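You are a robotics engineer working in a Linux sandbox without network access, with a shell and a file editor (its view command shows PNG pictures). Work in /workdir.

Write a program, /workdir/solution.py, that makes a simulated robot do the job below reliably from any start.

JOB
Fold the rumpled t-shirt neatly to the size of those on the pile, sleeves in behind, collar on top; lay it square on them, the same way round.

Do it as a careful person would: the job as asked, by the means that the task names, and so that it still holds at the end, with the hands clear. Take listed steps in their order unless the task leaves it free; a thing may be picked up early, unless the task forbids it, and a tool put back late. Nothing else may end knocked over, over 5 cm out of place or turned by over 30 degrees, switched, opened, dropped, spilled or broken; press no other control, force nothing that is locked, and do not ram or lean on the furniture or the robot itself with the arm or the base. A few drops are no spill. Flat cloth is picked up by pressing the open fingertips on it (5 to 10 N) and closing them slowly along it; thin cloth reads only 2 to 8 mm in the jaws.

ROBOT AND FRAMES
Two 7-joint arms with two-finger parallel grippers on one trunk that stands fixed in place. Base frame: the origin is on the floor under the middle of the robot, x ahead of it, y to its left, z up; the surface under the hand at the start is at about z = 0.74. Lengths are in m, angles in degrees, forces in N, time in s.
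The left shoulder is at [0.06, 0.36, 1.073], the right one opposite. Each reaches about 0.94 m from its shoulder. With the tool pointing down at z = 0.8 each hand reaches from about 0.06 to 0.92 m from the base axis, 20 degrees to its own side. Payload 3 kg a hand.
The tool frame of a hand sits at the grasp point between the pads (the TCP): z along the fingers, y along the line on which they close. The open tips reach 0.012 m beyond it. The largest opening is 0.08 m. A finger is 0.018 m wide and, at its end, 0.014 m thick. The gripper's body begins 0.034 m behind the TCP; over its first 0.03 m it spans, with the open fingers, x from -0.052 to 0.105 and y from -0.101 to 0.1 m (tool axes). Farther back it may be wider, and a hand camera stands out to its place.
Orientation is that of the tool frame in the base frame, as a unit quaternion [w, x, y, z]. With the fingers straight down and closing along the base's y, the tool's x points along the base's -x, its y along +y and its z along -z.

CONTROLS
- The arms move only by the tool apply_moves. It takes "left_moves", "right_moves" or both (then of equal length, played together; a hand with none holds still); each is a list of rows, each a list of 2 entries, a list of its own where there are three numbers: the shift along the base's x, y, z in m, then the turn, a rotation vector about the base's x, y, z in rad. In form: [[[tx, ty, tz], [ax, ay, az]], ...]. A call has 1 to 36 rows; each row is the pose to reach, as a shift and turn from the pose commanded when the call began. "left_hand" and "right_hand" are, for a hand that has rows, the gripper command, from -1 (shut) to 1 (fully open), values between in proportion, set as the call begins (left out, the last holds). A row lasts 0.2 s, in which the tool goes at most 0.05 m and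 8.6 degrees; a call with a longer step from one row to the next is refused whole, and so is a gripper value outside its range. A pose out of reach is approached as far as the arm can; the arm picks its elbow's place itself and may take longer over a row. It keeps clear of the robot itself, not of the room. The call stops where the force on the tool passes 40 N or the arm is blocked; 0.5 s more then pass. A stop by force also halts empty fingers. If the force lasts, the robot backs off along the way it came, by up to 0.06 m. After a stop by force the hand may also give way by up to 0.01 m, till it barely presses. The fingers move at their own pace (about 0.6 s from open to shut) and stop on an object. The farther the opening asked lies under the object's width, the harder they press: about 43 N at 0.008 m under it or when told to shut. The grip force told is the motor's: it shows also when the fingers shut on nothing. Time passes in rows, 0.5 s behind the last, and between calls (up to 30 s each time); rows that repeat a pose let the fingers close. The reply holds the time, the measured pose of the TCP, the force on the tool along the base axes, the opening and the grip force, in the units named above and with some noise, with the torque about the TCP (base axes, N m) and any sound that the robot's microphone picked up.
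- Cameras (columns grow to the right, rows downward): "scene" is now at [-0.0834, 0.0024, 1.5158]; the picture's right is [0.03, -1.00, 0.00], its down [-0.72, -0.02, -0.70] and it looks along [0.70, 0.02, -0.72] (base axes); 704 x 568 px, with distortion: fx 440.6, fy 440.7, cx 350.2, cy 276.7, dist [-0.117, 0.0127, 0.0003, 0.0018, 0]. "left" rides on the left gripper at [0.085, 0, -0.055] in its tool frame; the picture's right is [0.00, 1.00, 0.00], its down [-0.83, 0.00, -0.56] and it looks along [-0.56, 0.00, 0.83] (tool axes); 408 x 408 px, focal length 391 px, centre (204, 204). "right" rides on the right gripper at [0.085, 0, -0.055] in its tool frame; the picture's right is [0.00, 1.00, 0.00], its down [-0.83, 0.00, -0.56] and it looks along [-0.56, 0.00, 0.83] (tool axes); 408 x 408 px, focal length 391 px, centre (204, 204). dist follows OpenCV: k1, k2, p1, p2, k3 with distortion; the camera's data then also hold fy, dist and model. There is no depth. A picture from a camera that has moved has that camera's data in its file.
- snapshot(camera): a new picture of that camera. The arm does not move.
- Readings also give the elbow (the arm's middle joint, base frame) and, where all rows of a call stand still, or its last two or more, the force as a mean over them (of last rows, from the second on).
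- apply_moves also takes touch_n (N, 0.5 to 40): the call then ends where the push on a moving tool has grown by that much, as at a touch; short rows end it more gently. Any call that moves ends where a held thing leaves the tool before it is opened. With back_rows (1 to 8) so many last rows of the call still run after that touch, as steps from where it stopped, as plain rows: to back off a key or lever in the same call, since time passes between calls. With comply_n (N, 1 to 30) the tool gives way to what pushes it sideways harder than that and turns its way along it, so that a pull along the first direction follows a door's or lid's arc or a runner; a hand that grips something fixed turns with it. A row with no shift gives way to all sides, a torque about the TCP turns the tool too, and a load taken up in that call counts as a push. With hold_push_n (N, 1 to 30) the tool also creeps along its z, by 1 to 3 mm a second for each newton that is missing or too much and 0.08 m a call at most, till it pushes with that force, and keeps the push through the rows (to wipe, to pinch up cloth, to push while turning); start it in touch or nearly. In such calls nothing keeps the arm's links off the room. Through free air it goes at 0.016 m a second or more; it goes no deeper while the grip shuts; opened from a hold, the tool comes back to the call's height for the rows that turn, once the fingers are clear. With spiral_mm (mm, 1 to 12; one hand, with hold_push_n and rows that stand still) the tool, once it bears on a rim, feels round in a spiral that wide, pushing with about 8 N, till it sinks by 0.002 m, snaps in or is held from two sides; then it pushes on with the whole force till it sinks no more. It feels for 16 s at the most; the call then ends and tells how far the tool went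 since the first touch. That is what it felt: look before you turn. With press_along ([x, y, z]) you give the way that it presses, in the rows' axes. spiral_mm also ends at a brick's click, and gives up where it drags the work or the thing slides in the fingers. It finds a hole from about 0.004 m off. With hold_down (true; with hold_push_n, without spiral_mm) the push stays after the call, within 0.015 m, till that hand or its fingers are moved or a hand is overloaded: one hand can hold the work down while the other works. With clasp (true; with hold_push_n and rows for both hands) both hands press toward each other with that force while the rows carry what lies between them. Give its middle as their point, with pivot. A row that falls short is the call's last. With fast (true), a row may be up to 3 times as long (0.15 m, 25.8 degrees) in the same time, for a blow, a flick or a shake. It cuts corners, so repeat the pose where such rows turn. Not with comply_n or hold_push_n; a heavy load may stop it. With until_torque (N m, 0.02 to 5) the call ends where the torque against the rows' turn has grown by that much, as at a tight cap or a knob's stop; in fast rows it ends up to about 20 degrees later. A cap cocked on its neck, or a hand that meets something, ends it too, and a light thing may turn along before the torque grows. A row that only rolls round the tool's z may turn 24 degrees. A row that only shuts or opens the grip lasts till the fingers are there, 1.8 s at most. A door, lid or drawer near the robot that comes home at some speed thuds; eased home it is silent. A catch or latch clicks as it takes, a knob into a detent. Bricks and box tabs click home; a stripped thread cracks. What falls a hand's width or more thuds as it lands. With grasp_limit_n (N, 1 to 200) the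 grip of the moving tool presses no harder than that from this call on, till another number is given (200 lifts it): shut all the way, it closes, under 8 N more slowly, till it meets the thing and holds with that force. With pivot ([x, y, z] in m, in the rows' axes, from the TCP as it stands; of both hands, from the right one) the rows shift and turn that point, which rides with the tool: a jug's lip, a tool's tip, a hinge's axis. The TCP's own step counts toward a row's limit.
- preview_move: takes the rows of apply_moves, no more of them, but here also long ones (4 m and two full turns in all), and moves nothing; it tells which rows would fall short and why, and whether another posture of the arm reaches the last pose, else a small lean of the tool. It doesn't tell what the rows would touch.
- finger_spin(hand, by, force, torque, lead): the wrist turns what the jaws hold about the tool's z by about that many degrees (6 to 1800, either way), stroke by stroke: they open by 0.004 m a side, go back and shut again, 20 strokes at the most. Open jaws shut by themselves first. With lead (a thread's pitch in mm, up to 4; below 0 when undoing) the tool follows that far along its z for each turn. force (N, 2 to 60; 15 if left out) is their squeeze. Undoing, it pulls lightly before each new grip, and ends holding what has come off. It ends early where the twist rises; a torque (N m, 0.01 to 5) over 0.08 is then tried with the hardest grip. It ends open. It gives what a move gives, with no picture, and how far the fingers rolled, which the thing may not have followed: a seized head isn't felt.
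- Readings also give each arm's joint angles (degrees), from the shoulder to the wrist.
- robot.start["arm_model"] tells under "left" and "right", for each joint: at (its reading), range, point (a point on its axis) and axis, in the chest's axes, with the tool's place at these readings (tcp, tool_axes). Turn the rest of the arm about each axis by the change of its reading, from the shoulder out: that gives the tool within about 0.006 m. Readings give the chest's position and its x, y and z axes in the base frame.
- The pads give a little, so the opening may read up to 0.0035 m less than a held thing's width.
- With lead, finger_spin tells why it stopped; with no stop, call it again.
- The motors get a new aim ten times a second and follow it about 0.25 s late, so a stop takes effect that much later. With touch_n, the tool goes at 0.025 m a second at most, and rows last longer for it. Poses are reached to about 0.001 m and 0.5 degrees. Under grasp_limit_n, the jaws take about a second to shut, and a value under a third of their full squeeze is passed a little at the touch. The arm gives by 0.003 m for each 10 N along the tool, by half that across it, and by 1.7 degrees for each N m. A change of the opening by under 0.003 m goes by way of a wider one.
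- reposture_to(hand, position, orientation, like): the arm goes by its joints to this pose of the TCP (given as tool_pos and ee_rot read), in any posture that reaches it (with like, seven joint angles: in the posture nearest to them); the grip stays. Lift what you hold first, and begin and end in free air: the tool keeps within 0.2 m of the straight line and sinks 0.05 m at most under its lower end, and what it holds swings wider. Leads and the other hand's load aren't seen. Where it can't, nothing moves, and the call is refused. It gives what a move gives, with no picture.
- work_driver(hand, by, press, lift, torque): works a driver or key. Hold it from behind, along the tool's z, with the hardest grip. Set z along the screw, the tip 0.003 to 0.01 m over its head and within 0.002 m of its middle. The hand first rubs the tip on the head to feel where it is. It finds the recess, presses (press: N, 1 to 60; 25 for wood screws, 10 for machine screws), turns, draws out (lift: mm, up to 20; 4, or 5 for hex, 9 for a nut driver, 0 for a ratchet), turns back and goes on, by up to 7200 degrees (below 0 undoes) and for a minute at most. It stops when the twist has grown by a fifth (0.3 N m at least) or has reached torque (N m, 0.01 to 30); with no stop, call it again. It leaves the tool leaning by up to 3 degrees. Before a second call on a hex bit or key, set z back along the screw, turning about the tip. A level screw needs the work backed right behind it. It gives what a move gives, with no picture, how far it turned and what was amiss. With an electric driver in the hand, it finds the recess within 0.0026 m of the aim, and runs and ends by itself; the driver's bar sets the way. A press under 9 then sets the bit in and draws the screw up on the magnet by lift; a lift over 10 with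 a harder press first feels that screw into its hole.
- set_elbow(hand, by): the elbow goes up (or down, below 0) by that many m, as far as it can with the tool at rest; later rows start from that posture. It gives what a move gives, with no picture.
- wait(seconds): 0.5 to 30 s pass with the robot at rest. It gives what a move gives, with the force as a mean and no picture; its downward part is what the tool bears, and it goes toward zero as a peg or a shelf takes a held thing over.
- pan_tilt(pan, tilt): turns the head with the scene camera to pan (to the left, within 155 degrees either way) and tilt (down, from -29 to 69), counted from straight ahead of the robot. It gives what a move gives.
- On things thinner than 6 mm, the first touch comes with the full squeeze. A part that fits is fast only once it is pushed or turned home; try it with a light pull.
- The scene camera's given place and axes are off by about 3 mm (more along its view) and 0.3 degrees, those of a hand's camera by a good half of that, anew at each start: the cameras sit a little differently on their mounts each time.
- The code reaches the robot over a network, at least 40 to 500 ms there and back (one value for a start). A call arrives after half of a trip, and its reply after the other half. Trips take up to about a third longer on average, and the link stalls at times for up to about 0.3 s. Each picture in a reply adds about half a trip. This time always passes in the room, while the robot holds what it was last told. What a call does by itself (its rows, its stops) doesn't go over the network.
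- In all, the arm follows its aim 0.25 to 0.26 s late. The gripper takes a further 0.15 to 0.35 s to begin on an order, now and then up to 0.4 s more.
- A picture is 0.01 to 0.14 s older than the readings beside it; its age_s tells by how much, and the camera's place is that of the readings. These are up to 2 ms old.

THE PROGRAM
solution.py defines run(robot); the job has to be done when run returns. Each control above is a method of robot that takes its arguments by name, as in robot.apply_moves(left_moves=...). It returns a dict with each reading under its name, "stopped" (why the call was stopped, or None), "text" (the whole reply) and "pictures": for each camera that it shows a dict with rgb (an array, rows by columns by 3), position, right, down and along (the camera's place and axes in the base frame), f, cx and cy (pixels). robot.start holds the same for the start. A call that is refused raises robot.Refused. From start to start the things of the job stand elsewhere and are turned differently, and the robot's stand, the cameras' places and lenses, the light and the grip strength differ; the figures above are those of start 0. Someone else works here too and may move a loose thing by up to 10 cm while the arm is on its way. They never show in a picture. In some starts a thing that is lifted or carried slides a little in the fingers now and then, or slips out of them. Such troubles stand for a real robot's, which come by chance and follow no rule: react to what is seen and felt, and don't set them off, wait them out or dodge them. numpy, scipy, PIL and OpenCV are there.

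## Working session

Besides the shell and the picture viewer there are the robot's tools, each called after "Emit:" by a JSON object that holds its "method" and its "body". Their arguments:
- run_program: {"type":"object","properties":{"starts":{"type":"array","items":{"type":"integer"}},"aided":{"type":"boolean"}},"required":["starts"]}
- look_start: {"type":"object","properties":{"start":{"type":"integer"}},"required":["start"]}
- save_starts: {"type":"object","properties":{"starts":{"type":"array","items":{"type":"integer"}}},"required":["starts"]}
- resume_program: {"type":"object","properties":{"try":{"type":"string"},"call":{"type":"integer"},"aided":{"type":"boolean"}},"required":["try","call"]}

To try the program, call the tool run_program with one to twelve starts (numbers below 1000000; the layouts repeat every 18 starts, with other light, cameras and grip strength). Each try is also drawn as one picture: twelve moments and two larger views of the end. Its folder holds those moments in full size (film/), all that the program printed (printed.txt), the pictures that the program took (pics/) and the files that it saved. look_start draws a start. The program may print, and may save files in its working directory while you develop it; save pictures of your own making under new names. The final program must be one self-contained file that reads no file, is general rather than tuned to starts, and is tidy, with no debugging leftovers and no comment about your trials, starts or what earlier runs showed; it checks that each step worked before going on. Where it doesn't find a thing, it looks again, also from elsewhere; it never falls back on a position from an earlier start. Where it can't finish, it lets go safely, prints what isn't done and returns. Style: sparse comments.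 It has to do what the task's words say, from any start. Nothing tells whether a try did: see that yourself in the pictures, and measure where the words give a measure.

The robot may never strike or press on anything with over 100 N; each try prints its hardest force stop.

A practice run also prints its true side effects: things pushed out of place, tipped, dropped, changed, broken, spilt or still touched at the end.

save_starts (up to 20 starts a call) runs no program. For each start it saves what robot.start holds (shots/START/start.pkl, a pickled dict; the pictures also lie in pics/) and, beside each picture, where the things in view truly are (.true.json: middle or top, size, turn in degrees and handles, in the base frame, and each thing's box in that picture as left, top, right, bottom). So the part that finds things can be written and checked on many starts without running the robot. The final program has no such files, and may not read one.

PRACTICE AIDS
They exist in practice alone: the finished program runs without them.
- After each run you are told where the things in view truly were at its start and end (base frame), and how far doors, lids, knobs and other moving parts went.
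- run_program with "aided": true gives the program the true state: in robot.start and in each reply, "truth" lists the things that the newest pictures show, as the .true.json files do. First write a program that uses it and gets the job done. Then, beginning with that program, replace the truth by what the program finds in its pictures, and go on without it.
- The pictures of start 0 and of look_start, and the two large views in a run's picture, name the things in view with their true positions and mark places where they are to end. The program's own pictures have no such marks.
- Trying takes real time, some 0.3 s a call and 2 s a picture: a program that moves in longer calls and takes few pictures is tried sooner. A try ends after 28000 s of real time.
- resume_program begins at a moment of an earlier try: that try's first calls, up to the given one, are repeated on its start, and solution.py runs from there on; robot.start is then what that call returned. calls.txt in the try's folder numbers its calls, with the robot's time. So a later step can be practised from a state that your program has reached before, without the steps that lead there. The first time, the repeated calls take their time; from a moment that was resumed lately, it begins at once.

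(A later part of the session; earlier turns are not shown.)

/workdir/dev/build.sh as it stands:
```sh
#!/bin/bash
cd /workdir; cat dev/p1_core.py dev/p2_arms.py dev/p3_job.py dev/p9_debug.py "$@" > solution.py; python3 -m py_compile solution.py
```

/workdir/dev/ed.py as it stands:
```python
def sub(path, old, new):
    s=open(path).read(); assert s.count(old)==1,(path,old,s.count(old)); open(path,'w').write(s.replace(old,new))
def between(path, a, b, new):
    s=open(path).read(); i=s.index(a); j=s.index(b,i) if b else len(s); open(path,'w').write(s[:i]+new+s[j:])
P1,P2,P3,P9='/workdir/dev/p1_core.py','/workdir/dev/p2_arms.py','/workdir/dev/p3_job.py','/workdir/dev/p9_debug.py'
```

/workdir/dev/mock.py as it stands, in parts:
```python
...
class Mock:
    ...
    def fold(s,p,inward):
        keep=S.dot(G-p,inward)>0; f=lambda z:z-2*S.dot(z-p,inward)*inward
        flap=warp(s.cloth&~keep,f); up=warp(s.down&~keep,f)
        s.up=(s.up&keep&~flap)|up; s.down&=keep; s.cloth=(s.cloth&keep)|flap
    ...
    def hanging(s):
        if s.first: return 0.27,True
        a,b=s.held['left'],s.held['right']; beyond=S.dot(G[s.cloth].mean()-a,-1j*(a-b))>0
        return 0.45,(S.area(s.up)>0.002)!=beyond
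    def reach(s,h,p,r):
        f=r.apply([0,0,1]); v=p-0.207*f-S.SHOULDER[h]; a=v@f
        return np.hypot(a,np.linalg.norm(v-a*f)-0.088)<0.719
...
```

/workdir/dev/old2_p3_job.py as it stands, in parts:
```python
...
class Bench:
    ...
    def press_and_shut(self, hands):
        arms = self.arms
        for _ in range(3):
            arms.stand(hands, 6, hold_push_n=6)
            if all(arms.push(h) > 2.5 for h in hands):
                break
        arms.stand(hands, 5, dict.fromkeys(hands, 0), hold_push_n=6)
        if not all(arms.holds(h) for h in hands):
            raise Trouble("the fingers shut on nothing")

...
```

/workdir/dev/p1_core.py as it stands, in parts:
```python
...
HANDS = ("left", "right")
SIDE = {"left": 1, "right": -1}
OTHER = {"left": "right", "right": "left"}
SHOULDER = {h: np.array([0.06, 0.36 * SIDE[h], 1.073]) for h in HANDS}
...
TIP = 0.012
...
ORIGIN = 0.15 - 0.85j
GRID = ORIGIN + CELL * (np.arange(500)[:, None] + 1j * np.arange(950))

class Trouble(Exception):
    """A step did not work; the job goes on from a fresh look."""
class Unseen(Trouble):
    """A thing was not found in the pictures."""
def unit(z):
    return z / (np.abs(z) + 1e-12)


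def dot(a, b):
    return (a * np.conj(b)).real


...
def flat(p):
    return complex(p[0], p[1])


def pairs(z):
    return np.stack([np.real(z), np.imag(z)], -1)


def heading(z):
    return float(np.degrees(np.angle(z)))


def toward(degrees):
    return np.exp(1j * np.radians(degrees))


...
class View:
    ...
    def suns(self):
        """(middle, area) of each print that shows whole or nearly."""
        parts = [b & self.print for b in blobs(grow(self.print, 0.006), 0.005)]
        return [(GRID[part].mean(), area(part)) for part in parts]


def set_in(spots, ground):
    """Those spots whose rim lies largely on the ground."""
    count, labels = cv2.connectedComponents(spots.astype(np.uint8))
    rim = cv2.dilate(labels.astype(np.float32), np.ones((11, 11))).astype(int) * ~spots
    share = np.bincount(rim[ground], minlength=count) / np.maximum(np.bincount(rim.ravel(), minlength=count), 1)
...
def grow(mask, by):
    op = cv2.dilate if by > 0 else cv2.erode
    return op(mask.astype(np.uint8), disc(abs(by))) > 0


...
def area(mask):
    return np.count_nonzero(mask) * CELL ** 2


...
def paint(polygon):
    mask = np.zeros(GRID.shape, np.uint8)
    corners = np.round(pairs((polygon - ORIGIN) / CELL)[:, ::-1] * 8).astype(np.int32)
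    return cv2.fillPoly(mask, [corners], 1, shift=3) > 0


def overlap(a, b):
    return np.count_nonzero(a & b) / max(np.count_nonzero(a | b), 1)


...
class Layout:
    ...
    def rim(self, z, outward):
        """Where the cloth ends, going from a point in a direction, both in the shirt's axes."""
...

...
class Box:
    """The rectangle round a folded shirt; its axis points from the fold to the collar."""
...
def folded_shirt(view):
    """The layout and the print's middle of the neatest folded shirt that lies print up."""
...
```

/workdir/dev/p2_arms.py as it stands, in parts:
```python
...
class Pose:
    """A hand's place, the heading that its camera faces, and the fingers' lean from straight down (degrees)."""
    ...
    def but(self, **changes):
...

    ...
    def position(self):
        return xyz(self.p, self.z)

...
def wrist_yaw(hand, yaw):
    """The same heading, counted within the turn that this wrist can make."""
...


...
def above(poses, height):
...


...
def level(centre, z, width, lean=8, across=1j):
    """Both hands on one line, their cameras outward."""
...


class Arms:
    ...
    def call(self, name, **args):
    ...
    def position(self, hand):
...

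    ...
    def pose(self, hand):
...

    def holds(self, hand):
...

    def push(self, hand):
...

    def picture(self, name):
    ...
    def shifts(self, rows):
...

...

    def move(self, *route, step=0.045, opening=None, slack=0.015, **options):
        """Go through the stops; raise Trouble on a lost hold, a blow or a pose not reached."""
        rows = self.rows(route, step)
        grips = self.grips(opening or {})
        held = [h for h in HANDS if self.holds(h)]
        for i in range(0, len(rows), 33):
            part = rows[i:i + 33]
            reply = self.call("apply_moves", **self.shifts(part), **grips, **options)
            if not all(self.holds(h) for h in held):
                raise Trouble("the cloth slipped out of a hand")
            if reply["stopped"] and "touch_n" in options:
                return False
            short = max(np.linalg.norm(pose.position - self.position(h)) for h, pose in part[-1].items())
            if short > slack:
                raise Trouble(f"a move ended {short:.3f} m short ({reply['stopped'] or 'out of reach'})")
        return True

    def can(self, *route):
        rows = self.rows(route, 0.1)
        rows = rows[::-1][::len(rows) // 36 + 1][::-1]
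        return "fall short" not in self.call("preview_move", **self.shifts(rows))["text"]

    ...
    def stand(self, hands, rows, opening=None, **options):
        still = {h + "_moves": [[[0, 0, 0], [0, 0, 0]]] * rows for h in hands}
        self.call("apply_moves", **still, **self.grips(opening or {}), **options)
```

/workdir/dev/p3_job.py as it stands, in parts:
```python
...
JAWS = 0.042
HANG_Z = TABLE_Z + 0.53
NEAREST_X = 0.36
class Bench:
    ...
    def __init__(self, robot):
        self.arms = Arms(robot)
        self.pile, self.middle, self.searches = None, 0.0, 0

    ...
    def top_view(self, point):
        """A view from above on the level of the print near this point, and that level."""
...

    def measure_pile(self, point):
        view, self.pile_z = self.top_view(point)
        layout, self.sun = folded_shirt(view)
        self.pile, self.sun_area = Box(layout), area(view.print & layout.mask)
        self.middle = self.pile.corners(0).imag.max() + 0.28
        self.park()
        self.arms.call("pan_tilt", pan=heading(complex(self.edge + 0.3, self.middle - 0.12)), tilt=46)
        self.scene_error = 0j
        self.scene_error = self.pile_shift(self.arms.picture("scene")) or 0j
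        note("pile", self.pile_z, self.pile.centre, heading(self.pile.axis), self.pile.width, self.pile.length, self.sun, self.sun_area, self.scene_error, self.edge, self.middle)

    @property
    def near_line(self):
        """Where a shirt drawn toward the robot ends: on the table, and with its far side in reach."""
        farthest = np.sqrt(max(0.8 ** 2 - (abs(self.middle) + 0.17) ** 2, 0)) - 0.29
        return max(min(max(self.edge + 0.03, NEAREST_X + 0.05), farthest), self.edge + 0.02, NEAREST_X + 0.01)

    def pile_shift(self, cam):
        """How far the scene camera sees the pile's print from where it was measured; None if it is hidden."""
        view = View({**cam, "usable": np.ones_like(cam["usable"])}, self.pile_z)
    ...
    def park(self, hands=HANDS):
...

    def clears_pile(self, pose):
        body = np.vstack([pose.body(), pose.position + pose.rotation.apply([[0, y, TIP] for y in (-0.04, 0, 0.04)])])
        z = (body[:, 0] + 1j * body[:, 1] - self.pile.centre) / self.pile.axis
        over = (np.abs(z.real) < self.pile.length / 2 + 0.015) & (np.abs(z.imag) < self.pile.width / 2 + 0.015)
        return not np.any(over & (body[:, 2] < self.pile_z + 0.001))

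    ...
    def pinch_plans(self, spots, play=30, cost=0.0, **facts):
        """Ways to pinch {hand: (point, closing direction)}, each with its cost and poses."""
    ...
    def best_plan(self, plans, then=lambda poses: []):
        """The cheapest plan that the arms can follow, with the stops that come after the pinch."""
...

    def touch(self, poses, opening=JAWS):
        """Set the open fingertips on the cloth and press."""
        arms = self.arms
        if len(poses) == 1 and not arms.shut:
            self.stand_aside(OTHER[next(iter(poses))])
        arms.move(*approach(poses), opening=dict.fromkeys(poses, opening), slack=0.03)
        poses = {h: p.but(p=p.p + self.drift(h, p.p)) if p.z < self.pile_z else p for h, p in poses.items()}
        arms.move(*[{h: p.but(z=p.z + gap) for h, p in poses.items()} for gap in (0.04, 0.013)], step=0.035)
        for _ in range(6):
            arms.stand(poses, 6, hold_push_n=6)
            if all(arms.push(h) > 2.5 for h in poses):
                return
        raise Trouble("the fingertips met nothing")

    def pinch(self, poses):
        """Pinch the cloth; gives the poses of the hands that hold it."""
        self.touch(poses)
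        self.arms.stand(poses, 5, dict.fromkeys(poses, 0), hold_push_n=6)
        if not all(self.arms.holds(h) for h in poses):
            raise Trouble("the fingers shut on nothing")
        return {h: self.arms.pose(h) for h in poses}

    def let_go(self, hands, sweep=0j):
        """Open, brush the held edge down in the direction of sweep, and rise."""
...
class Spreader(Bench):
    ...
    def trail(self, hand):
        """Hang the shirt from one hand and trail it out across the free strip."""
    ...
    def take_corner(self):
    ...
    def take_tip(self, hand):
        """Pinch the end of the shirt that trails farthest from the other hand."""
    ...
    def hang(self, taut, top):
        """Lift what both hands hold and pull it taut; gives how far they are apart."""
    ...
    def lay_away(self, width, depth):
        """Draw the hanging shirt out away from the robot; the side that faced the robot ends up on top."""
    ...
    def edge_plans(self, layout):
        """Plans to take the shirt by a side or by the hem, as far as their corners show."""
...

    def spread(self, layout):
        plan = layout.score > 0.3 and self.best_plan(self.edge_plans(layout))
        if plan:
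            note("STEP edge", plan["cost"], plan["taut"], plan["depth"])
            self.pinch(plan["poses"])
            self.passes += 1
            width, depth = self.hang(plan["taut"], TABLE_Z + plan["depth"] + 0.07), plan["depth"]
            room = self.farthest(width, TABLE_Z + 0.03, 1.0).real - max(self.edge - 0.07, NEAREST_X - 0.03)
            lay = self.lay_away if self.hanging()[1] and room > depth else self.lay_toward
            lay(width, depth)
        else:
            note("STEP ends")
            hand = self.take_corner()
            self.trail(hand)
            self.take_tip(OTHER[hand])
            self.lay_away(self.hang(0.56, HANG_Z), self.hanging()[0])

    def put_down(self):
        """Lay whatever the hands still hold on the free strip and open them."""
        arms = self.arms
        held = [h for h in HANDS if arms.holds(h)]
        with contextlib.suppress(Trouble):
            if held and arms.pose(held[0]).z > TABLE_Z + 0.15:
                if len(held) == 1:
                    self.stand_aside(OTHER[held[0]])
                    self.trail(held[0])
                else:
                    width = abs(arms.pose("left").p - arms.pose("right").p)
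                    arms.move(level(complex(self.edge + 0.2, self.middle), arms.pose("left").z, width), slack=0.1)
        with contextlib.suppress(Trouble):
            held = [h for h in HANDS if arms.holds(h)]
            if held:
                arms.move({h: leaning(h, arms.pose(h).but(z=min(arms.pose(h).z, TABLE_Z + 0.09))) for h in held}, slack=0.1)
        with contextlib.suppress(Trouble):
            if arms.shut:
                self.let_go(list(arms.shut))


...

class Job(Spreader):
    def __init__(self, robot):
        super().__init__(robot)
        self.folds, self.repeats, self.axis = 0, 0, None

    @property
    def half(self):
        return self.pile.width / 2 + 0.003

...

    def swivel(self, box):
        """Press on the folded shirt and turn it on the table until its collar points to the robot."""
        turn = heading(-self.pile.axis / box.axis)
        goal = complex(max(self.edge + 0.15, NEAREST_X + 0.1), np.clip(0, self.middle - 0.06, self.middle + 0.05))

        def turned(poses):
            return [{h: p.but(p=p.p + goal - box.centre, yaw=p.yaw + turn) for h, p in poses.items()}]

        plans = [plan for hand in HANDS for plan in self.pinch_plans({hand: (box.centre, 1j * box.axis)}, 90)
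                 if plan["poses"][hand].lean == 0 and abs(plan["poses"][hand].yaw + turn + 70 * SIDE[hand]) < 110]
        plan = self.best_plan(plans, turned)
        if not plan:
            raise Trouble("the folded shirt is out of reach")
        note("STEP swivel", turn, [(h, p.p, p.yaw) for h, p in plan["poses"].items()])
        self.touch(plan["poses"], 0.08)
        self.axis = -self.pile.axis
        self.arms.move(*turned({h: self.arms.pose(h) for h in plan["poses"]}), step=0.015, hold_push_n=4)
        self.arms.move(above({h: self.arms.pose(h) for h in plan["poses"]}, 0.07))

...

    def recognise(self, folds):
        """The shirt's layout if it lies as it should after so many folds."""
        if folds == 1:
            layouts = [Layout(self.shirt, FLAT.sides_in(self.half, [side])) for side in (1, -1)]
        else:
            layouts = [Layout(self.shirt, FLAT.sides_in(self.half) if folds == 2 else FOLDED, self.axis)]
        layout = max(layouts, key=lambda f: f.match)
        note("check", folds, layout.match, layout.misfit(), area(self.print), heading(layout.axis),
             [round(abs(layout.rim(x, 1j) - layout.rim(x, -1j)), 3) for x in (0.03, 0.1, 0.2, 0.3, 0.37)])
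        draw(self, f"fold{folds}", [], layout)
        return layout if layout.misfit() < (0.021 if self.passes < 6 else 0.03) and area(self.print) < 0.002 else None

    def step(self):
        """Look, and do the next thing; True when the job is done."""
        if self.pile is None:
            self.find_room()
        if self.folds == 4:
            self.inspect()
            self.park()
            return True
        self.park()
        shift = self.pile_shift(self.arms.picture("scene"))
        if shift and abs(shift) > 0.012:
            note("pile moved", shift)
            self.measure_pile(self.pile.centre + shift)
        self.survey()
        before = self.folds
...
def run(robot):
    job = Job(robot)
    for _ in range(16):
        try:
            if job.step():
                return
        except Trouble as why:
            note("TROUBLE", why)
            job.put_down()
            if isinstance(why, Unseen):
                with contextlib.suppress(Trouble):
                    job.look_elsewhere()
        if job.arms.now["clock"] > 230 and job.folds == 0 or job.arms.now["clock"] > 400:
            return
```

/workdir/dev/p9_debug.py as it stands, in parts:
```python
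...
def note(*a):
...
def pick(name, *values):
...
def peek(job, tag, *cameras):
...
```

```bash
cd /workdir; cp -r dev dev_018; cat > /tmp/e.py <<'E'
import sys; sys.path.insert(0,'/workdir/dev')
from ed import *
between(P2,'    def move(self, *route','    def can(self','''    def gap(self, stop):
        return max(np.linalg.norm(pose.position - self.position(h)) for h, pose in stop.items())

    def move(self, *route, step=0.045, opening=None, slack=0.015, **options):
        """Go through the stops; raise Trouble on a lost hold, a blow or a pose not reached."""
        rows, grips = self.rows(route, step), self.grips(opening or {})
        held = [h for h in HANDS if self.holds(h)]
        while rows:
            part = rows[:33]
            reply = self.call("apply_moves", **self.shifts(part), **grips, **options)
            if not all(self.holds(h) for h in held):
                raise Trouble("the cloth slipped out of a hand")
            if reply["stopped"] and "touch_n" in options:
                return False
            # A row that falls a little short ends the call; the rest of the way follows in the next.
            gaps = [self.gap(row) for row in part]
            last = len(part) - 1 if gaps[-1] <= slack else int(np.argmin(gaps))
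            if gaps[-1] > slack and (reply["stopped"] or gaps[last] > 0.025 or last in (0, len(rows) - 1)):
                raise Trouble(f"a move ended {gaps[-1]:.3f} m short ({reply['stopped'] or 'out of reach'})")
            rows = rows[last + 1:] and self.rows(rows[last + 1:], 0.048)
        return True

''')
sub(P2,'''        self.call("apply_moves", **still, **self.grips(opening or {}), **options)''','''        return self.call("apply_moves", **still, **self.grips(opening or {}), **options)''')
sub(P1,'''        return [(GRID[part].mean(), area(part)) for part in parts]
''','''        return [(GRID[part].mean(), area(part)) for part in parts]

    def rays(self, sun):
        """A number whose angle turns RAYS times as fast as the print does."""
        z = GRID[self.print] - sun
        return np.sum(unit(z[np.abs(z) < 0.07]) ** RAYS)
''')
sub(P1,'''GRID = ORIGIN''','''RAYS = 12
GRID = ORIGIN''')
sub(P3,'''        self.arms.stand(poses, 5, dict.fromkeys(poses, 0), hold_push_n=6)
''','''        for _ in range(3):
            if not self.arms.stand(poses, 5, dict.fromkeys(poses, 0), hold_push_n=6)["stopped"]:
                break
''')
between(P3,'    def measure_pile','    @property','''    def measure_pile(self, point):
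        view, z = self.top_view(point)
        if self.pile and z > self.pile_z + 0.008:
            raise Unseen("something lies on the pile")
        layout, sun = folded_shirt(view)
        self.pile, self.pile_z, self.sun = Box(layout), z, sun
        self.sun_area, self.rays = area(view.print & layout.mask), view.rays(sun)
        self.middle = self.pile.corners(0).imag.max() + 0.28
        self.park()
        self.arms.call("pan_tilt", pan=heading(complex(self.edge + 0.3, self.middle - 0.12)), tilt=46)
        self.scene_error = 0j
        self.scene_error = self.pile_shift(self.arms.picture("scene")) or 0j
        note("pile", self.pile_z, self.pile.centre, heading(self.pile.axis), self.pile.width, self.pile.length, self.sun, self.sun_area, self.scene_error, self.edge, self.middle, abs(self.rays), heading(self.rays) / 12)

''')
sub(P3,'self.pile, self.middle, self.searches = None, 0.0, 0','self.pile, self.middle, self.scene_error, self.searches = None, 0.0, 0j, 0')
sub(P3,'''    def clears_pile(self, pose):''','''    def clears_pile(self, pose, margin=0.001):''')
sub(P3,'self.pile_z + 0.001))','self.pile_z + margin))')
sub(P3,'''    def touch(self, poses, opening=JAWS):''','''    def touch(self, poses, opening=JAWS, press=6):''')
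sub(P3,'''            arms.stand(poses, 6, hold_push_n=6)
            if all(arms.push(h) > 2.5 for h in poses):''','''            arms.stand(poses, 6, hold_push_n=press)
            if all(arms.push(h) > 0.42 * press for h in poses):''')
sub(P3,'''    def spread(self, layout):
        plan = layout.score > 0.3 and self.best_plan(self.edge_plans(layout))
''','''    def shake_out(self, hand):
        """Hang the shirt from the point in this hand and the one farthest from it, and lay it down."""
        self.trail(hand)
        self.take_tip(OTHER[hand])
        self.lay_away(self.hang(0.56, HANG_Z), self.hanging()[0])

    def spread(self, layout):
        plan = layout.score > 0.3 and self.passes % 7 < 6 and self.best_plan(self.edge_plans(layout))
''')
between(P3,'''            hand = self.take_corner()''','    def put_down','''            self.passes += self.passes % 7 == 6
            self.shake_out(self.take_corner())

''')
sub(P3,'return self.pile.width / 2 + 0.003','return self.pile.width / 2 - 0.001')
between(P3,'    def swivel(self','    def recognise','''    def slide(self, poses, shift, turn, press):
        """Press the open fingertips on the folded shirt, and shift and turn it as a whole."""
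        arms = self.arms
        self.touch(poses, 0.08, press)
        start = {h: arms.pose(h) for h in poses}
        arms.move(moved(start, shift, turn), step=0.012, hold_push_n=press)
        peek(self, "slid")
        arms.move(above({h: arms.pose(h) for h in poses}, 0.07))

    def swivel(self, box):
        """Turn the folded shirt on the table until its collar points to the robot."""
        turn = heading(-self.pile.axis / box.axis)
        goal = complex(max(self.edge + 0.15, NEAREST_X + 0.14), np.clip(0, self.middle - 0.06, self.middle + 0.05))
        plans = [plan for hand in HANDS for plan in self.pinch_plans({hand: (box.centre, 1j * box.axis)}, 90)
                 if plan["poses"][hand].lean == 0 and abs(plan["poses"][hand].yaw + turn + 70 * SIDE[hand]) < 110]
        plan = self.best_plan(plans, lambda poses: [moved(poses, goal - box.centre, turn)])
        if not plan:
            raise Trouble("the folded shirt is out of reach")
        note("STEP swivel", turn, [(h, p.p, p.yaw) for h, p in plan["poses"].items()])
        self.axis = -self.pile.axis
        self.slide(plan["poses"], goal - box.centre, turn, 4)

    def lift_route(self, poses, drop):
        """Stops that raise the folded shirt by its shoulders, its print toward the robot."""
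        between = poses["left"].p - poses["right"].p
        across = unit(between)
        route = [above(moved(poses, -0.6j * across * drop * (1 - np.cos(a))), drop * np.sin(a))
                 for a in np.radians((20, 45, 70, 90))]
        centre = np.mean([p.p for p in route[-1].values()])
        return route + [level(centre, self.pile_z + drop + 0.05, abs(between), across=1j * self.pile.axis)]

    def lay_route(self, width, drop, turn, aside):
        """Stops that lay the hanging shirt on the pile, turned by so much and set so far toward the left arm."""
        axis = self.pile.axis * toward(turn)
        centre = self.pile.centre + aside * unit(flat(SHOULDER["left"]) - self.pile.centre)
        rest = centre + axis * (self.pile.length / 2 - 0.04)
        path = [(0.9, drop + 0.05), (1, drop + 0.05), (1, drop + 0.05), (1, drop + 0.01), (0.75, 0.75 * drop + 0.012),
                (0.5, 0.5 * drop + 0.014), (0.25, 0.25 * drop + 0.018), (0, 0.034)]
        return [level(rest - s * (drop + 0.01) * axis, self.pile_z + z, width, across=1j * axis) for s, z in path]

    def best_lay_route(self, width, drop):
        """The route that lays the shirt as nearly square as both arms can reach."""
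        ways = sorted(itertools.product(range(0, 45, 5), np.arange(0, 0.09, 0.01)), key=lambda w: w[0] / 30 + w[1] / 0.035)
        for way in ways:
            route = self.lay_route(width, drop, *way)
            if all(map(feasible, route)) and all(self.clears_pile(p, 0.022) for p in route[-1].values()):
                if self.arms.can(*route):
                    note("way", way)
                    return route
        raise Trouble("the pile is out of reach")

    def carry(self, layout):
        """Carry the folded shirt by its shoulders, which keeps the sleeves in, and lay it on the pile."""
        box = Box(layout)
        note("package", box.width, box.length, heading(box.axis), area(self.shirt))
        peek(self, "package", "left")
        if dot(box.axis, -self.pile.axis) < 0.9:
            return self.swivel(box)
        across, drop = -1j * box.axis, box.length - 0.036
        spots = {h: box.centre + SIDE[h] * across * (box.width / 2 - 0.016) for h in HANDS}
        spots = {h: (layout.rim(layout.local(p), 1) - 0.005 * box.axis, box.axis) for h, p in spots.items()}
        plans = [plan for plan in self.pinch_plans(spots, 0)
                 if all(abs(p.yaw - heading(-box.axis) + 90 * SIDE[h]) < 1 for h, p in plan["poses"].items())]
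        plan = self.best_plan(plans, lambda poses: self.lift_route(poses, drop))
        if not plan:
            return self.swivel(box)
        note("STEP carry", plan["cost"], [(h, p.p, p.yaw, p.lean) for h, p in plan["poses"].items()])
        held = self.pinch(plan["poses"])
        self.arms.move(*self.lift_route(held, drop), step=0.03, slack=0.03)
        peek(self, "lifted")
        shift = self.pile_shift(self.arms.picture("scene"))
        if shift and abs(shift) > 0.008:
            note("shift", shift)
            self.pile.fold += shift
            self.sun += shift
        route = self.best_lay_route(abs(held["left"].p - held["right"].p) + 0.003, drop)
        self.folds = 4
        self.arms.move(*route[:3], step=0.03, slack=0.02)
        peek(self, "over")
        self.arms.move(*route[3:], step=0.03, slack=0.02)
        peek(self, "laid")
        self.let_go(HANDS, -0.025j * unit(route[-1]["left"].p - route[-1]["right"].p))

    def on_pile(self, point, z, closing):
        """The pose in which the nearer hand sets its fingertips round a point on the pile."""
        hand = min(HANDS, key=lambda h: abs(point - flat(SHOULDER[h])))
        yaws = [wrist_yaw(hand, heading(closing) + turn) for turn in (90, -90)]
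        return {hand: Pose(point, z + TIP, min(yaws, key=lambda yaw: abs(yaw + 90 * SIDE[hand])))}

    def inspect(self):
        """Look at the pile: the level, middle and turn of the print on top, and what is amiss with that shirt."""
        self.park()
        view, z = self.top_view(self.pile.centre)
        sun, size = min(view.suns(), key=lambda s: abs(s[0] - self.sun), default=(self.sun, 0))
        mask = grow(view.cloth, 0) & (np.abs(GRID - self.pile.centre) < 0.25)
        under, corners = paint(self.pile.corners(-0.005)), self.pile.corners(0) - self.sun
        turns = (heading(view.rays(sun) / self.rays) + 360 * np.arange(-2, 3)) / RAYS
        turn = max(turns, key=lambda t: overlap(mask, under | paint(sun + corners * toward(t))))
        beyond = area(mask & ~paint(self.pile.corners(0.018)))
        local = (GRID[mask] - self.pile.centre) / self.pile.axis
        lo, hi = (complex(*np.percentile(pairs(local), q, 0)) for q in (0.5, 99.5))
        note("FINAL", z - self.pile_z, (sun - self.sun) / self.pile.axis, turn, lo, hi, round(beyond, 4), size / self.sun_area, abs(view.rays(sun) / self.rays))
        return z, sun, turn, beyond, size / self.sun_area

    def square_up(self):
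        for tries in range(4):
            z, sun, turn, beyond, shown = self.inspect()
            if tries == 3 or abs(sun - self.sun) < 0.008 and abs(turn) < 3:
                break
            centre = sun + (self.pile.centre - self.sun) * toward(turn)
            note("STEP square", self.pile.centre - centre, -turn)
            self.slide(self.on_pile(centre, z, self.pile.axis * toward(turn)), self.pile.centre - centre, -turn, pick("press", 2, 4))

''')
sub(P3,'''class Job(Spreader):''','''def moved(poses, shift, turn=0):
    return {h: p.but(p=p.p + shift, yaw=p.yaw + turn) for h, p in poses.items()}


class Job(Spreader):''')
sub(P3,'''            self.inspect()
''','''            self.square_up()
''')
sub(P3,'''clock"] > 230 and job.folds == 0 or job.arms.now["clock"] > 400''','''clock"] > 260 and job.folds == 0 or job.arms.now["clock"] > 430''')
E
python3 /tmp/e.py && dev/build.sh && cat dev/mock.py
```

```text
import sys,os,pickle,json,glob,importlib.util,traceback,shutil
import numpy as np,cv2
from scipy.spatial.transform import Rotation as R
sys.path.insert(0,'/workdir/dev'); import util
spec=importlib.util.spec_from_file_location('S','/workdir/solution.py'); S=importlib.util.module_from_spec(spec); spec.loader.exec_module(S)
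G=S.GRID
def pile_of(k):
    t=json.load(open(f'/workdir/shots/{k}/pics/000_scene.true.json')); t=t if isinstance(t,list) else t.get('things',t)
    f=[x for x in t if 'folded' in json.dumps(x)]; f=max(f,key=lambda x:x['centre'][2]); return complex(*f['centre'][:2])
def sun(c): return (abs(G-c)<0.032)|((abs(G-c)<0.055)&(np.cos(12*np.angle(G-c))>0.4)&(abs(G-c)>0.035))
def warp(m,f):  # f: new point -> old point
    z=f(G); c=(z-S.ORIGIN)/S.CELL
    return cv2.remap(m.astype(np.uint8),c.imag.astype(np.float32),c.real.astype(np.float32),cv2.INTER_NEAREST)>0
class Mock:
    class Refused(Exception): pass
    def __init__(s,k,mode):
        st=pickle.load(open(f'/workdir/shots/{k}/start.pkl','rb')); s.scene=st['pictures']['scene']
        s.pos={h:np.array(st[h+'_tool_pos'],float) for h in S.HANDS}; s.rot={h:R.from_quat(np.roll(st[h+'_ee_rot'],-1)) for h in S.HANDS}
        s.w={h:0.08 for h in S.HANDS}; s.held={}; s.t=0; s.pile=pile_of(k); s.edge=s.pile.real-0.215; s.top=0
        mid=max(0,s.pile.imag+0.375); axis=1; org=complex(s.edge+0.06,mid+0.02)
        s.cloth=S.paint(org+axis*S.FLAT.points); s.up=sun(org+axis*S.CHEST); s.down=s.up&False
        if mode%2: s.up,s.down=s.down,s.up
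        s.fold(org+0.27,-S.toward(15)); s.up&=False; s.full=(org,axis,mode%2); s.first=True
        s.pilem=S.paint(s.pile+np.array([-.1145-.0945j,.1145-.0945j,.1145+.0945j,-.1145+.0945j])); s.pilesun=sun(s.pile-0.04)
        s.onpile=False; s.start=s.reply({n:s.pic(n) for n in ('scene','left','right')})
    def fold(s,p,inward):
        keep=S.dot(G-p,inward)>0; f=lambda z:z-2*S.dot(z-p,inward)*inward
        flap=warp(s.cloth&~keep,f); up=warp(s.down&~keep,f)
        s.up=(s.up&keep&~flap)|up; s.down&=keep; s.cloth=(s.cloth&keep)|flap
    def pic(s,n):
        if n=='scene': c=dict(s.scene)
        else:
            r=s.rot[n]; c=dict(position=s.pos[n]+r.apply([.085,0,-.055]),right=r.apply([0,1,0]),down=r.apply([-.829,0,-.559]),along=r.apply([-.559,0,.829]),f=391.,cx=204.,cy=204.,rgb=np.zeros((408,408,3)))
        H,W=c['rgb'].shape[:2]; uv=np.stack(np.meshgrid(np.arange(W),np.arange(H)),-1).reshape(-1,2)
        d=util.ray(c,uv); im=np.full((H*W,3),150,np.uint8)
        def at(z):
            p=c['position']+d*((z-c['position'][2])/np.minimum(d[:,2],-1e-3))[:,None]; return p[:,0]+1j*p[:,1]
        p=at(0.744); im[p.real<s.edge]=(170,130,80); im[p.real<s.edge-0.015]=90
        def lay(p,m,u): i=S.cells(p); im[m[i]]=(40,120,118); im[u[i]]=(220,180,50)
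        if not s.onpile: lay(p,s.cloth,s.up)
        lay(at(0.762),s.pilem,s.pilesun&False); lay(at(0.782),s.pilem,s.pilesun)
        if s.onpile: lay(at(0.797),s.cloth,s.up)
        c['rgb']=im.reshape(H,W,3); return c
    def reply(s,pics=None,text='',push=0):
        r=dict(clock=round(s.t,1),stopped=None,text=text,pictures=pics or {})
        for h in S.HANDS:
            r.update({h+'_tool_pos':s.pos[h].tolist(),h+'_ee_rot':np.roll(s.rot[h].as_quat(),1).tolist(),h+'_grip_width':s.w[h],h+'_wrist_force':[0,0,push],
              h+'_elbow':(S.SHOULDER[h]+[0.1,0,0.3]).tolist(),h+'_joint angles':[0]*7})
        return r
    def snapshot(s,camera): return s.reply({camera:s.pic(camera)})
    def pan_tilt(s,**k): return s.reply()
    def hanging(s):
        if s.first: return 0.27,True
        a,b=s.held['left'],s.held['right']; beyond=S.dot(G[s.cloth].mean()-a,-1j*(a-b))>0
        return 0.45,(S.area(s.up)>0.002)!=beyond
    def reach(s,h,p,r):
        f=r.apply([0,0,1]); v=p-0.207*f-S.SHOULDER[h]; a=v@f
        return np.hypot(a,np.linalg.norm(v-a*f)-0.088)<0.719
    def preview_move(s,**k):
        ok=all(s.reach(h,s.pos[h]+t,R.from_rotvec(a)*s.rot[h]) for h in S.HANDS for t,a in k.get(h+'_moves',[]))
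        return dict(text='' if ok else 'fall short',pictures={},stopped=None)
    def apply_moves(s,**k):
        rel=[h for h in S.HANDS if k.get(h+'_hand',-1)>-1 and h in s.held]
        if rel: s.release(rel)
        for h in S.HANDS:
            if h+'_hand' in k:
                s.w[h]=(k[h+'_hand']+1)*0.04; p=S.flat(s.pos[h])
                if s.w[h]==0 and S.grow(s.cloth,0.01)[S.cells(p)]: s.w[h]=0.003; s.held[h]=p; s.top=0; s.yaw0=s.rot[h]
            rows=k.get(h+'_moves')
            if not rows: continue
            assert len(rows)<=36; p0,r0=s.pos[h].copy(),s.rot[h]; last=(np.zeros(3),R.identity())
            for t,a in rows:
                assert np.linalg.norm(t-last[0])<=0.0501 and (R.from_rotvec(a)*last[1].inv()).magnitude()<=0.151,'long step'
                last=(np.array(t),R.from_rotvec(a))
                if s.reach(h,p0+t,last[1]*r0): s.pos[h],s.rot[h]=p0+t,last[1]*r0
                if h in s.held:
                    s.top=max(s.top,s.pos[h][2])
                    if s.pos[h][2]>0.93: s.xtop=s.pos[h][0]
            if 'hold_push_n' in k: s.pos[h][2]=0.80 if s.onpile else 0.756
            if 'hold_push_n' in k and s.w[h]>0.07:
                a,b,u=S.flat(p0),S.flat(s.pos[h]),np.exp(1j*last[1].as_rotvec()[2]); s.cloth,s.up,s.down=(warp(x,lambda z:a+(z-b)/u) for x in (s.cloth,s.up,s.down))
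            n=len(rows)
        s.t+=0.2*n+0.6
        return s.reply(push=6 if 'hold_push_n' in k else 0)
    def release(s,rel):
        now={h:S.flat(s.pos[h]) for h in rel}; old=s.held; s.held={}
        if s.onpile:
            d=now[rel[0]]-old[rel[0]]; d+=0.015*S.unit(d); s.cloth,s.up,s.down=(warp(x,lambda z:z-d) for x in (s.cloth,s.up,s.down))
        elif s.top>1.0 and len(rel)==2:
            s.onpile=s.pos['right'][2]>0.79
            if s.first:
                org,axis,d=s.full; s.cloth=S.paint(org+axis*S.FLAT.points); s.up=sun(org+axis*S.CHEST); s.down=s.up&False
                if d: s.up,s.down=s.down,s.up
                s.first=False
            a,b=old['left'],old['right']; c,d=(now['left']+now['right'])/2,S.unit(now['left']-now['right']); m,u=(a+b)/2,S.unit(a-b)
            D=1 if c.real>s.xtop and not s.onpile else -1
            flip=(S.dot(G[s.cloth].mean()-m,-1j*u)>0)==(D>0)
            f=lambda z:m+u*(np.conj((z-c)/d) if flip else (z-c)/d)
            s.cloth,s.up,s.down=(warp(x,f) for x in ((s.cloth,s.down,s.up) if flip else (s.cloth,s.up,s.down)))
            s.fold(c+(0.012 if s.onpile else 0.003)*(-1j*d*D),1j*d*D)
        elif s.top>1.0:
            h,=rel; m=old[h]; u=S.unit(G[s.cloth].mean()-m); c=now[h]-0.012
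            if S.area(s.up)>0.002: f=lambda z:m+u*(z-c)
            else: f=lambda z:m+u*np.conj(z-c); s.up,s.down=s.down,s.up
            s.cloth,s.up=warp(s.cloth,f),warp(s.up,f); s.onpile=abs(c-s.pile)<0.2
        else:
            a,b=np.mean(list(old.values())),np.mean(list(now.values())); i=S.unit(b-a); s.fold((a+b)/2+(0.024 if abs(i.real)>0.7 else 0.009)*i,i)
for k in map(int,sys.argv[2:]):
    d=f'/tmp/mock/{k}'; shutil.rmtree(d,ignore_errors=True); os.makedirs(d); os.chdir(d); S._count[:]=[0,0]; S._picks.clear()
    m=Mock(k,int(sys.argv[1])); S.Job.hanging=lambda j:m.hanging()
    try: S.run(m)
    except Exception: traceback.print_exc()
    print(k,' | '.join(l.strip()[:110] for l in open('log.txt') if l.split()[0] in('STEP','TROUBLE','FINAL','preview','lay_toward','lay_away','shift')))
```

```bash
cd /workdir; python3 - <<'E'
import sys; sys.path.insert(0,'/workdir/dev')
from ed import *
M='/workdir/dev/mock.py'
sub(M,"D=1 if c.real>s.xtop and not s.onpile else -1","D=1 if c.real>s.xtop or s.onpile else -1")
sub(M,"            s.fold(c+(0.012 if s.onpile else 0.003)*(-1j*d*D),1j*d*D)","            if not s.onpile: s.fold(c+0.003*(-1j*d*D),1j*d*D)")
sub(M,"s.top>1.0 and len(rel)==2","s.top>0.97 and len(rel)==2")
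sub(M,"'lay_away','shift')","'lay_away','shift','way')")
E
(python3 dev/mock.py 1 0 9 17 6 > /tmp/a.txt 2>&1 & python3 dev/mock.py 1 11 8 3 5 > /tmp/b.txt 2>&1; wait); cat /tmp/a.txt /tmp/b.txt | sed -E 's/\[\[(left|right)[^|]*//g'
```

```text
0 STEP edge 1.245 0.306 0.45 | lay_away (0.838+0.046j) 0.45 | STEP crease 0.025 | lay_toward (0.428+0.046j) (0.883+0.046j) 0.335 | STEP turn 1 0.033 | STEP turn 2 2.456 | STEP swivel -90.112 | STEP carry 0.7 | way [5,0.04] | FINAL 0.014 (-0.035+0.021j) 3.466 (-0.157-0.091j) (0.111+0.127j) 0.007 0.986 0.998 | STEP square (0.035-0.024j) -3.466 | FINAL 0.015 (-0+0j) -0.003 (-0.121-0.091j) (0.111+0.103j) 0.0 0.989 0.965
9 STEP edge 1.24 0.306 0.45 | lay_away (0.848-0.004j) 0.45 | STEP crease 0.025 | lay_toward (0.478-0.004j) (0.933-0.004j) 0.335 | STEP turn 1 0.267 | STEP turn 2 2.899 | STEP swivel -90.288 | STEP carry 0.7 | way [10,0.05] | FINAL 0.015 (-0.04+0.025j) 8.731 (-0.167-0.091j) (0.111+0.137j) 0.009 1.003 1.036 | STEP square (0.04-0.031j) -8.731 | FINAL 0.015 -0j 0.049 (-0.121-0.091j) (0.111+0.101j) 0.0 1.004 0.996
17 STEP edge 1.446 0.307 0.45 | lay_toward (0.37+0.344j) (0.77+0.344j) 0.45 | STEP crease 0.153 | lay_toward (0.37+0.344j) (0.814+0.344j) 0.334 | STEP turn 1 0.023 | STEP turn 2 10.136 | STEP swivel 89.976 | STEP carry 0.7 | way [0,0.0] | FINAL 0.015 (-0.016+0.009j) 0.468 (-0.133-0.094j) (0.111+0.092j) 0.0 1.013 0.971 | STEP square (0.016-0.009j) -0.468 | FINAL 0.016 -0j -0.401 (-0.117-0.104j) (0.111+0.09j) 0.0 1.011 0.978
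6 STEP ends | lay_away (0.67+0.044j) 0.27 | STEP edge 1.256 0.306 0.45 | lay_toward (0.41+0.044j) (0.91+0.044j) 0.45 | STEP edge 0.786 0.306 0.45 | lay_toward (0.41+0.044j) (0.91+0.044j) 0.45 | STEP edge 1.252 0.306 0.45 | lay_toward (0.41+0.044j) (0.91+0.044j) 0.45 | STEP edge 1.784 0.306 0.45 | lay_toward (0.41+0.044j) (0.91+0.044j) 0.45 | STEP edge 2.196 0.306 0.45 | lay_toward (0.41+0.044j) (0.91+0.044j) 0.45 | STEP edge 2.898 0.306 0.45 | lay_toward (0.41+0.044j) (0.91+0.044j) 0.45 | STEP ends | lay_away (0.85+0.044j) 0.45 | STEP edge 4.007 0.288 0.435 | lay_toward (0.41+0.044j) (0.915+0.044j) 0.435
11 STEP edge 1.419 0.309 0.45 | lay_away (0.818-0.106j) 0.45 | STEP crease 0.025 | lay_toward (0.428-0.106j) (0.882-0.106j) 0.334 | STEP turn 1 0.033 | STEP turn 2 2.334 | STEP swivel -90.466 | STEP carry 0.7 | way [30,0.05] | FINAL 0.016 (-0.028+0.011j) 29.361 (-0.173-0.09j) (0.111+0.14j) 0.006 0.995 0.943 | STEP square (0.033-0.03j) -29.361 | FINAL 0.016 -0j -0.001 (-0.121-0.09j) (0.111+0.1j) 0.0 0.999 0.976
8 STEP edge 1.405 0.306 0.45 | lay_away (0.83-0.056j) 0.45 | STEP crease 0.024 | lay_toward (0.41-0.056j) (0.864-0.056j) 0.334 | STEP turn 1 0.03 | STEP turn 2 2.232 | STEP swivel -90.303 | STEP carry 0.7 | way [35,0.0] | FINAL 0.015 (0.005-0.033j) 34.639 (-0.145-0.134j) (0.111+0.106j) 0.002 0.998 0.943 | STEP square (0.002+0.01j) -34.639 | FINAL 0.015 (-0.001+0j) -0.116 (-0.121-0.09j) (0.111+0.1j) 0.0 0.998 0.962
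3 STEP edge 1.434 0.308 0.45 | lay_away (0.8+0.146j) 0.45 | STEP crease 0.024 | lay_toward (0.41+0.146j) (0.865+0.146j) 0.335 | STEP turn 1 0.265 | STEP turn 2 2.645 | STEP swivel -90.635 | STEP carry 0.7 | way [0,0.0] | FINAL 0.015 (-0.009-0.006j) -0.544 (-0.131-0.093j) (0.111+0.095j) 0.0 0.986 0.992 | STEP square (0.009+0.006j) 0.544 | FINAL 0.015 0j -0.056 (-0.121-0.091j) (0.111+0.101j) 0.0 0.99 0.978
5 STEP edge 3.049 0.306 0.45 | lay_toward (0.468+0.096j) (0.898+0.096j) 0.45 | STEP edge -0.233 0.37 0.4 | lay_away (0.828+0.096j) 0.4 | STEP edge -2.128 0.37 0.4 | lay_toward (0.468+0.096j) (0.918+0.096j) 0.4 | STEP ends | lay_away (0.848+0.096j) 0.45 | STEP edge 4.777 0.288 0.435 | lay_toward (0.468+0.096j) (0.893+0.096j) 0.435 | STEP edge 4.0 0.288 0.435 | lay_toward (0.468+0.096j) (0.893+0.096j) 0.435 | STEP edge 4.0 0.288 0.435 | lay_toward (0.468+0.096j) (0.893+0.096j) 0.435 | STEP ends | lay_away (0.848+0.096j) 0.45 | STEP ends | lay_away (0.848+0.096j) 0.45
```

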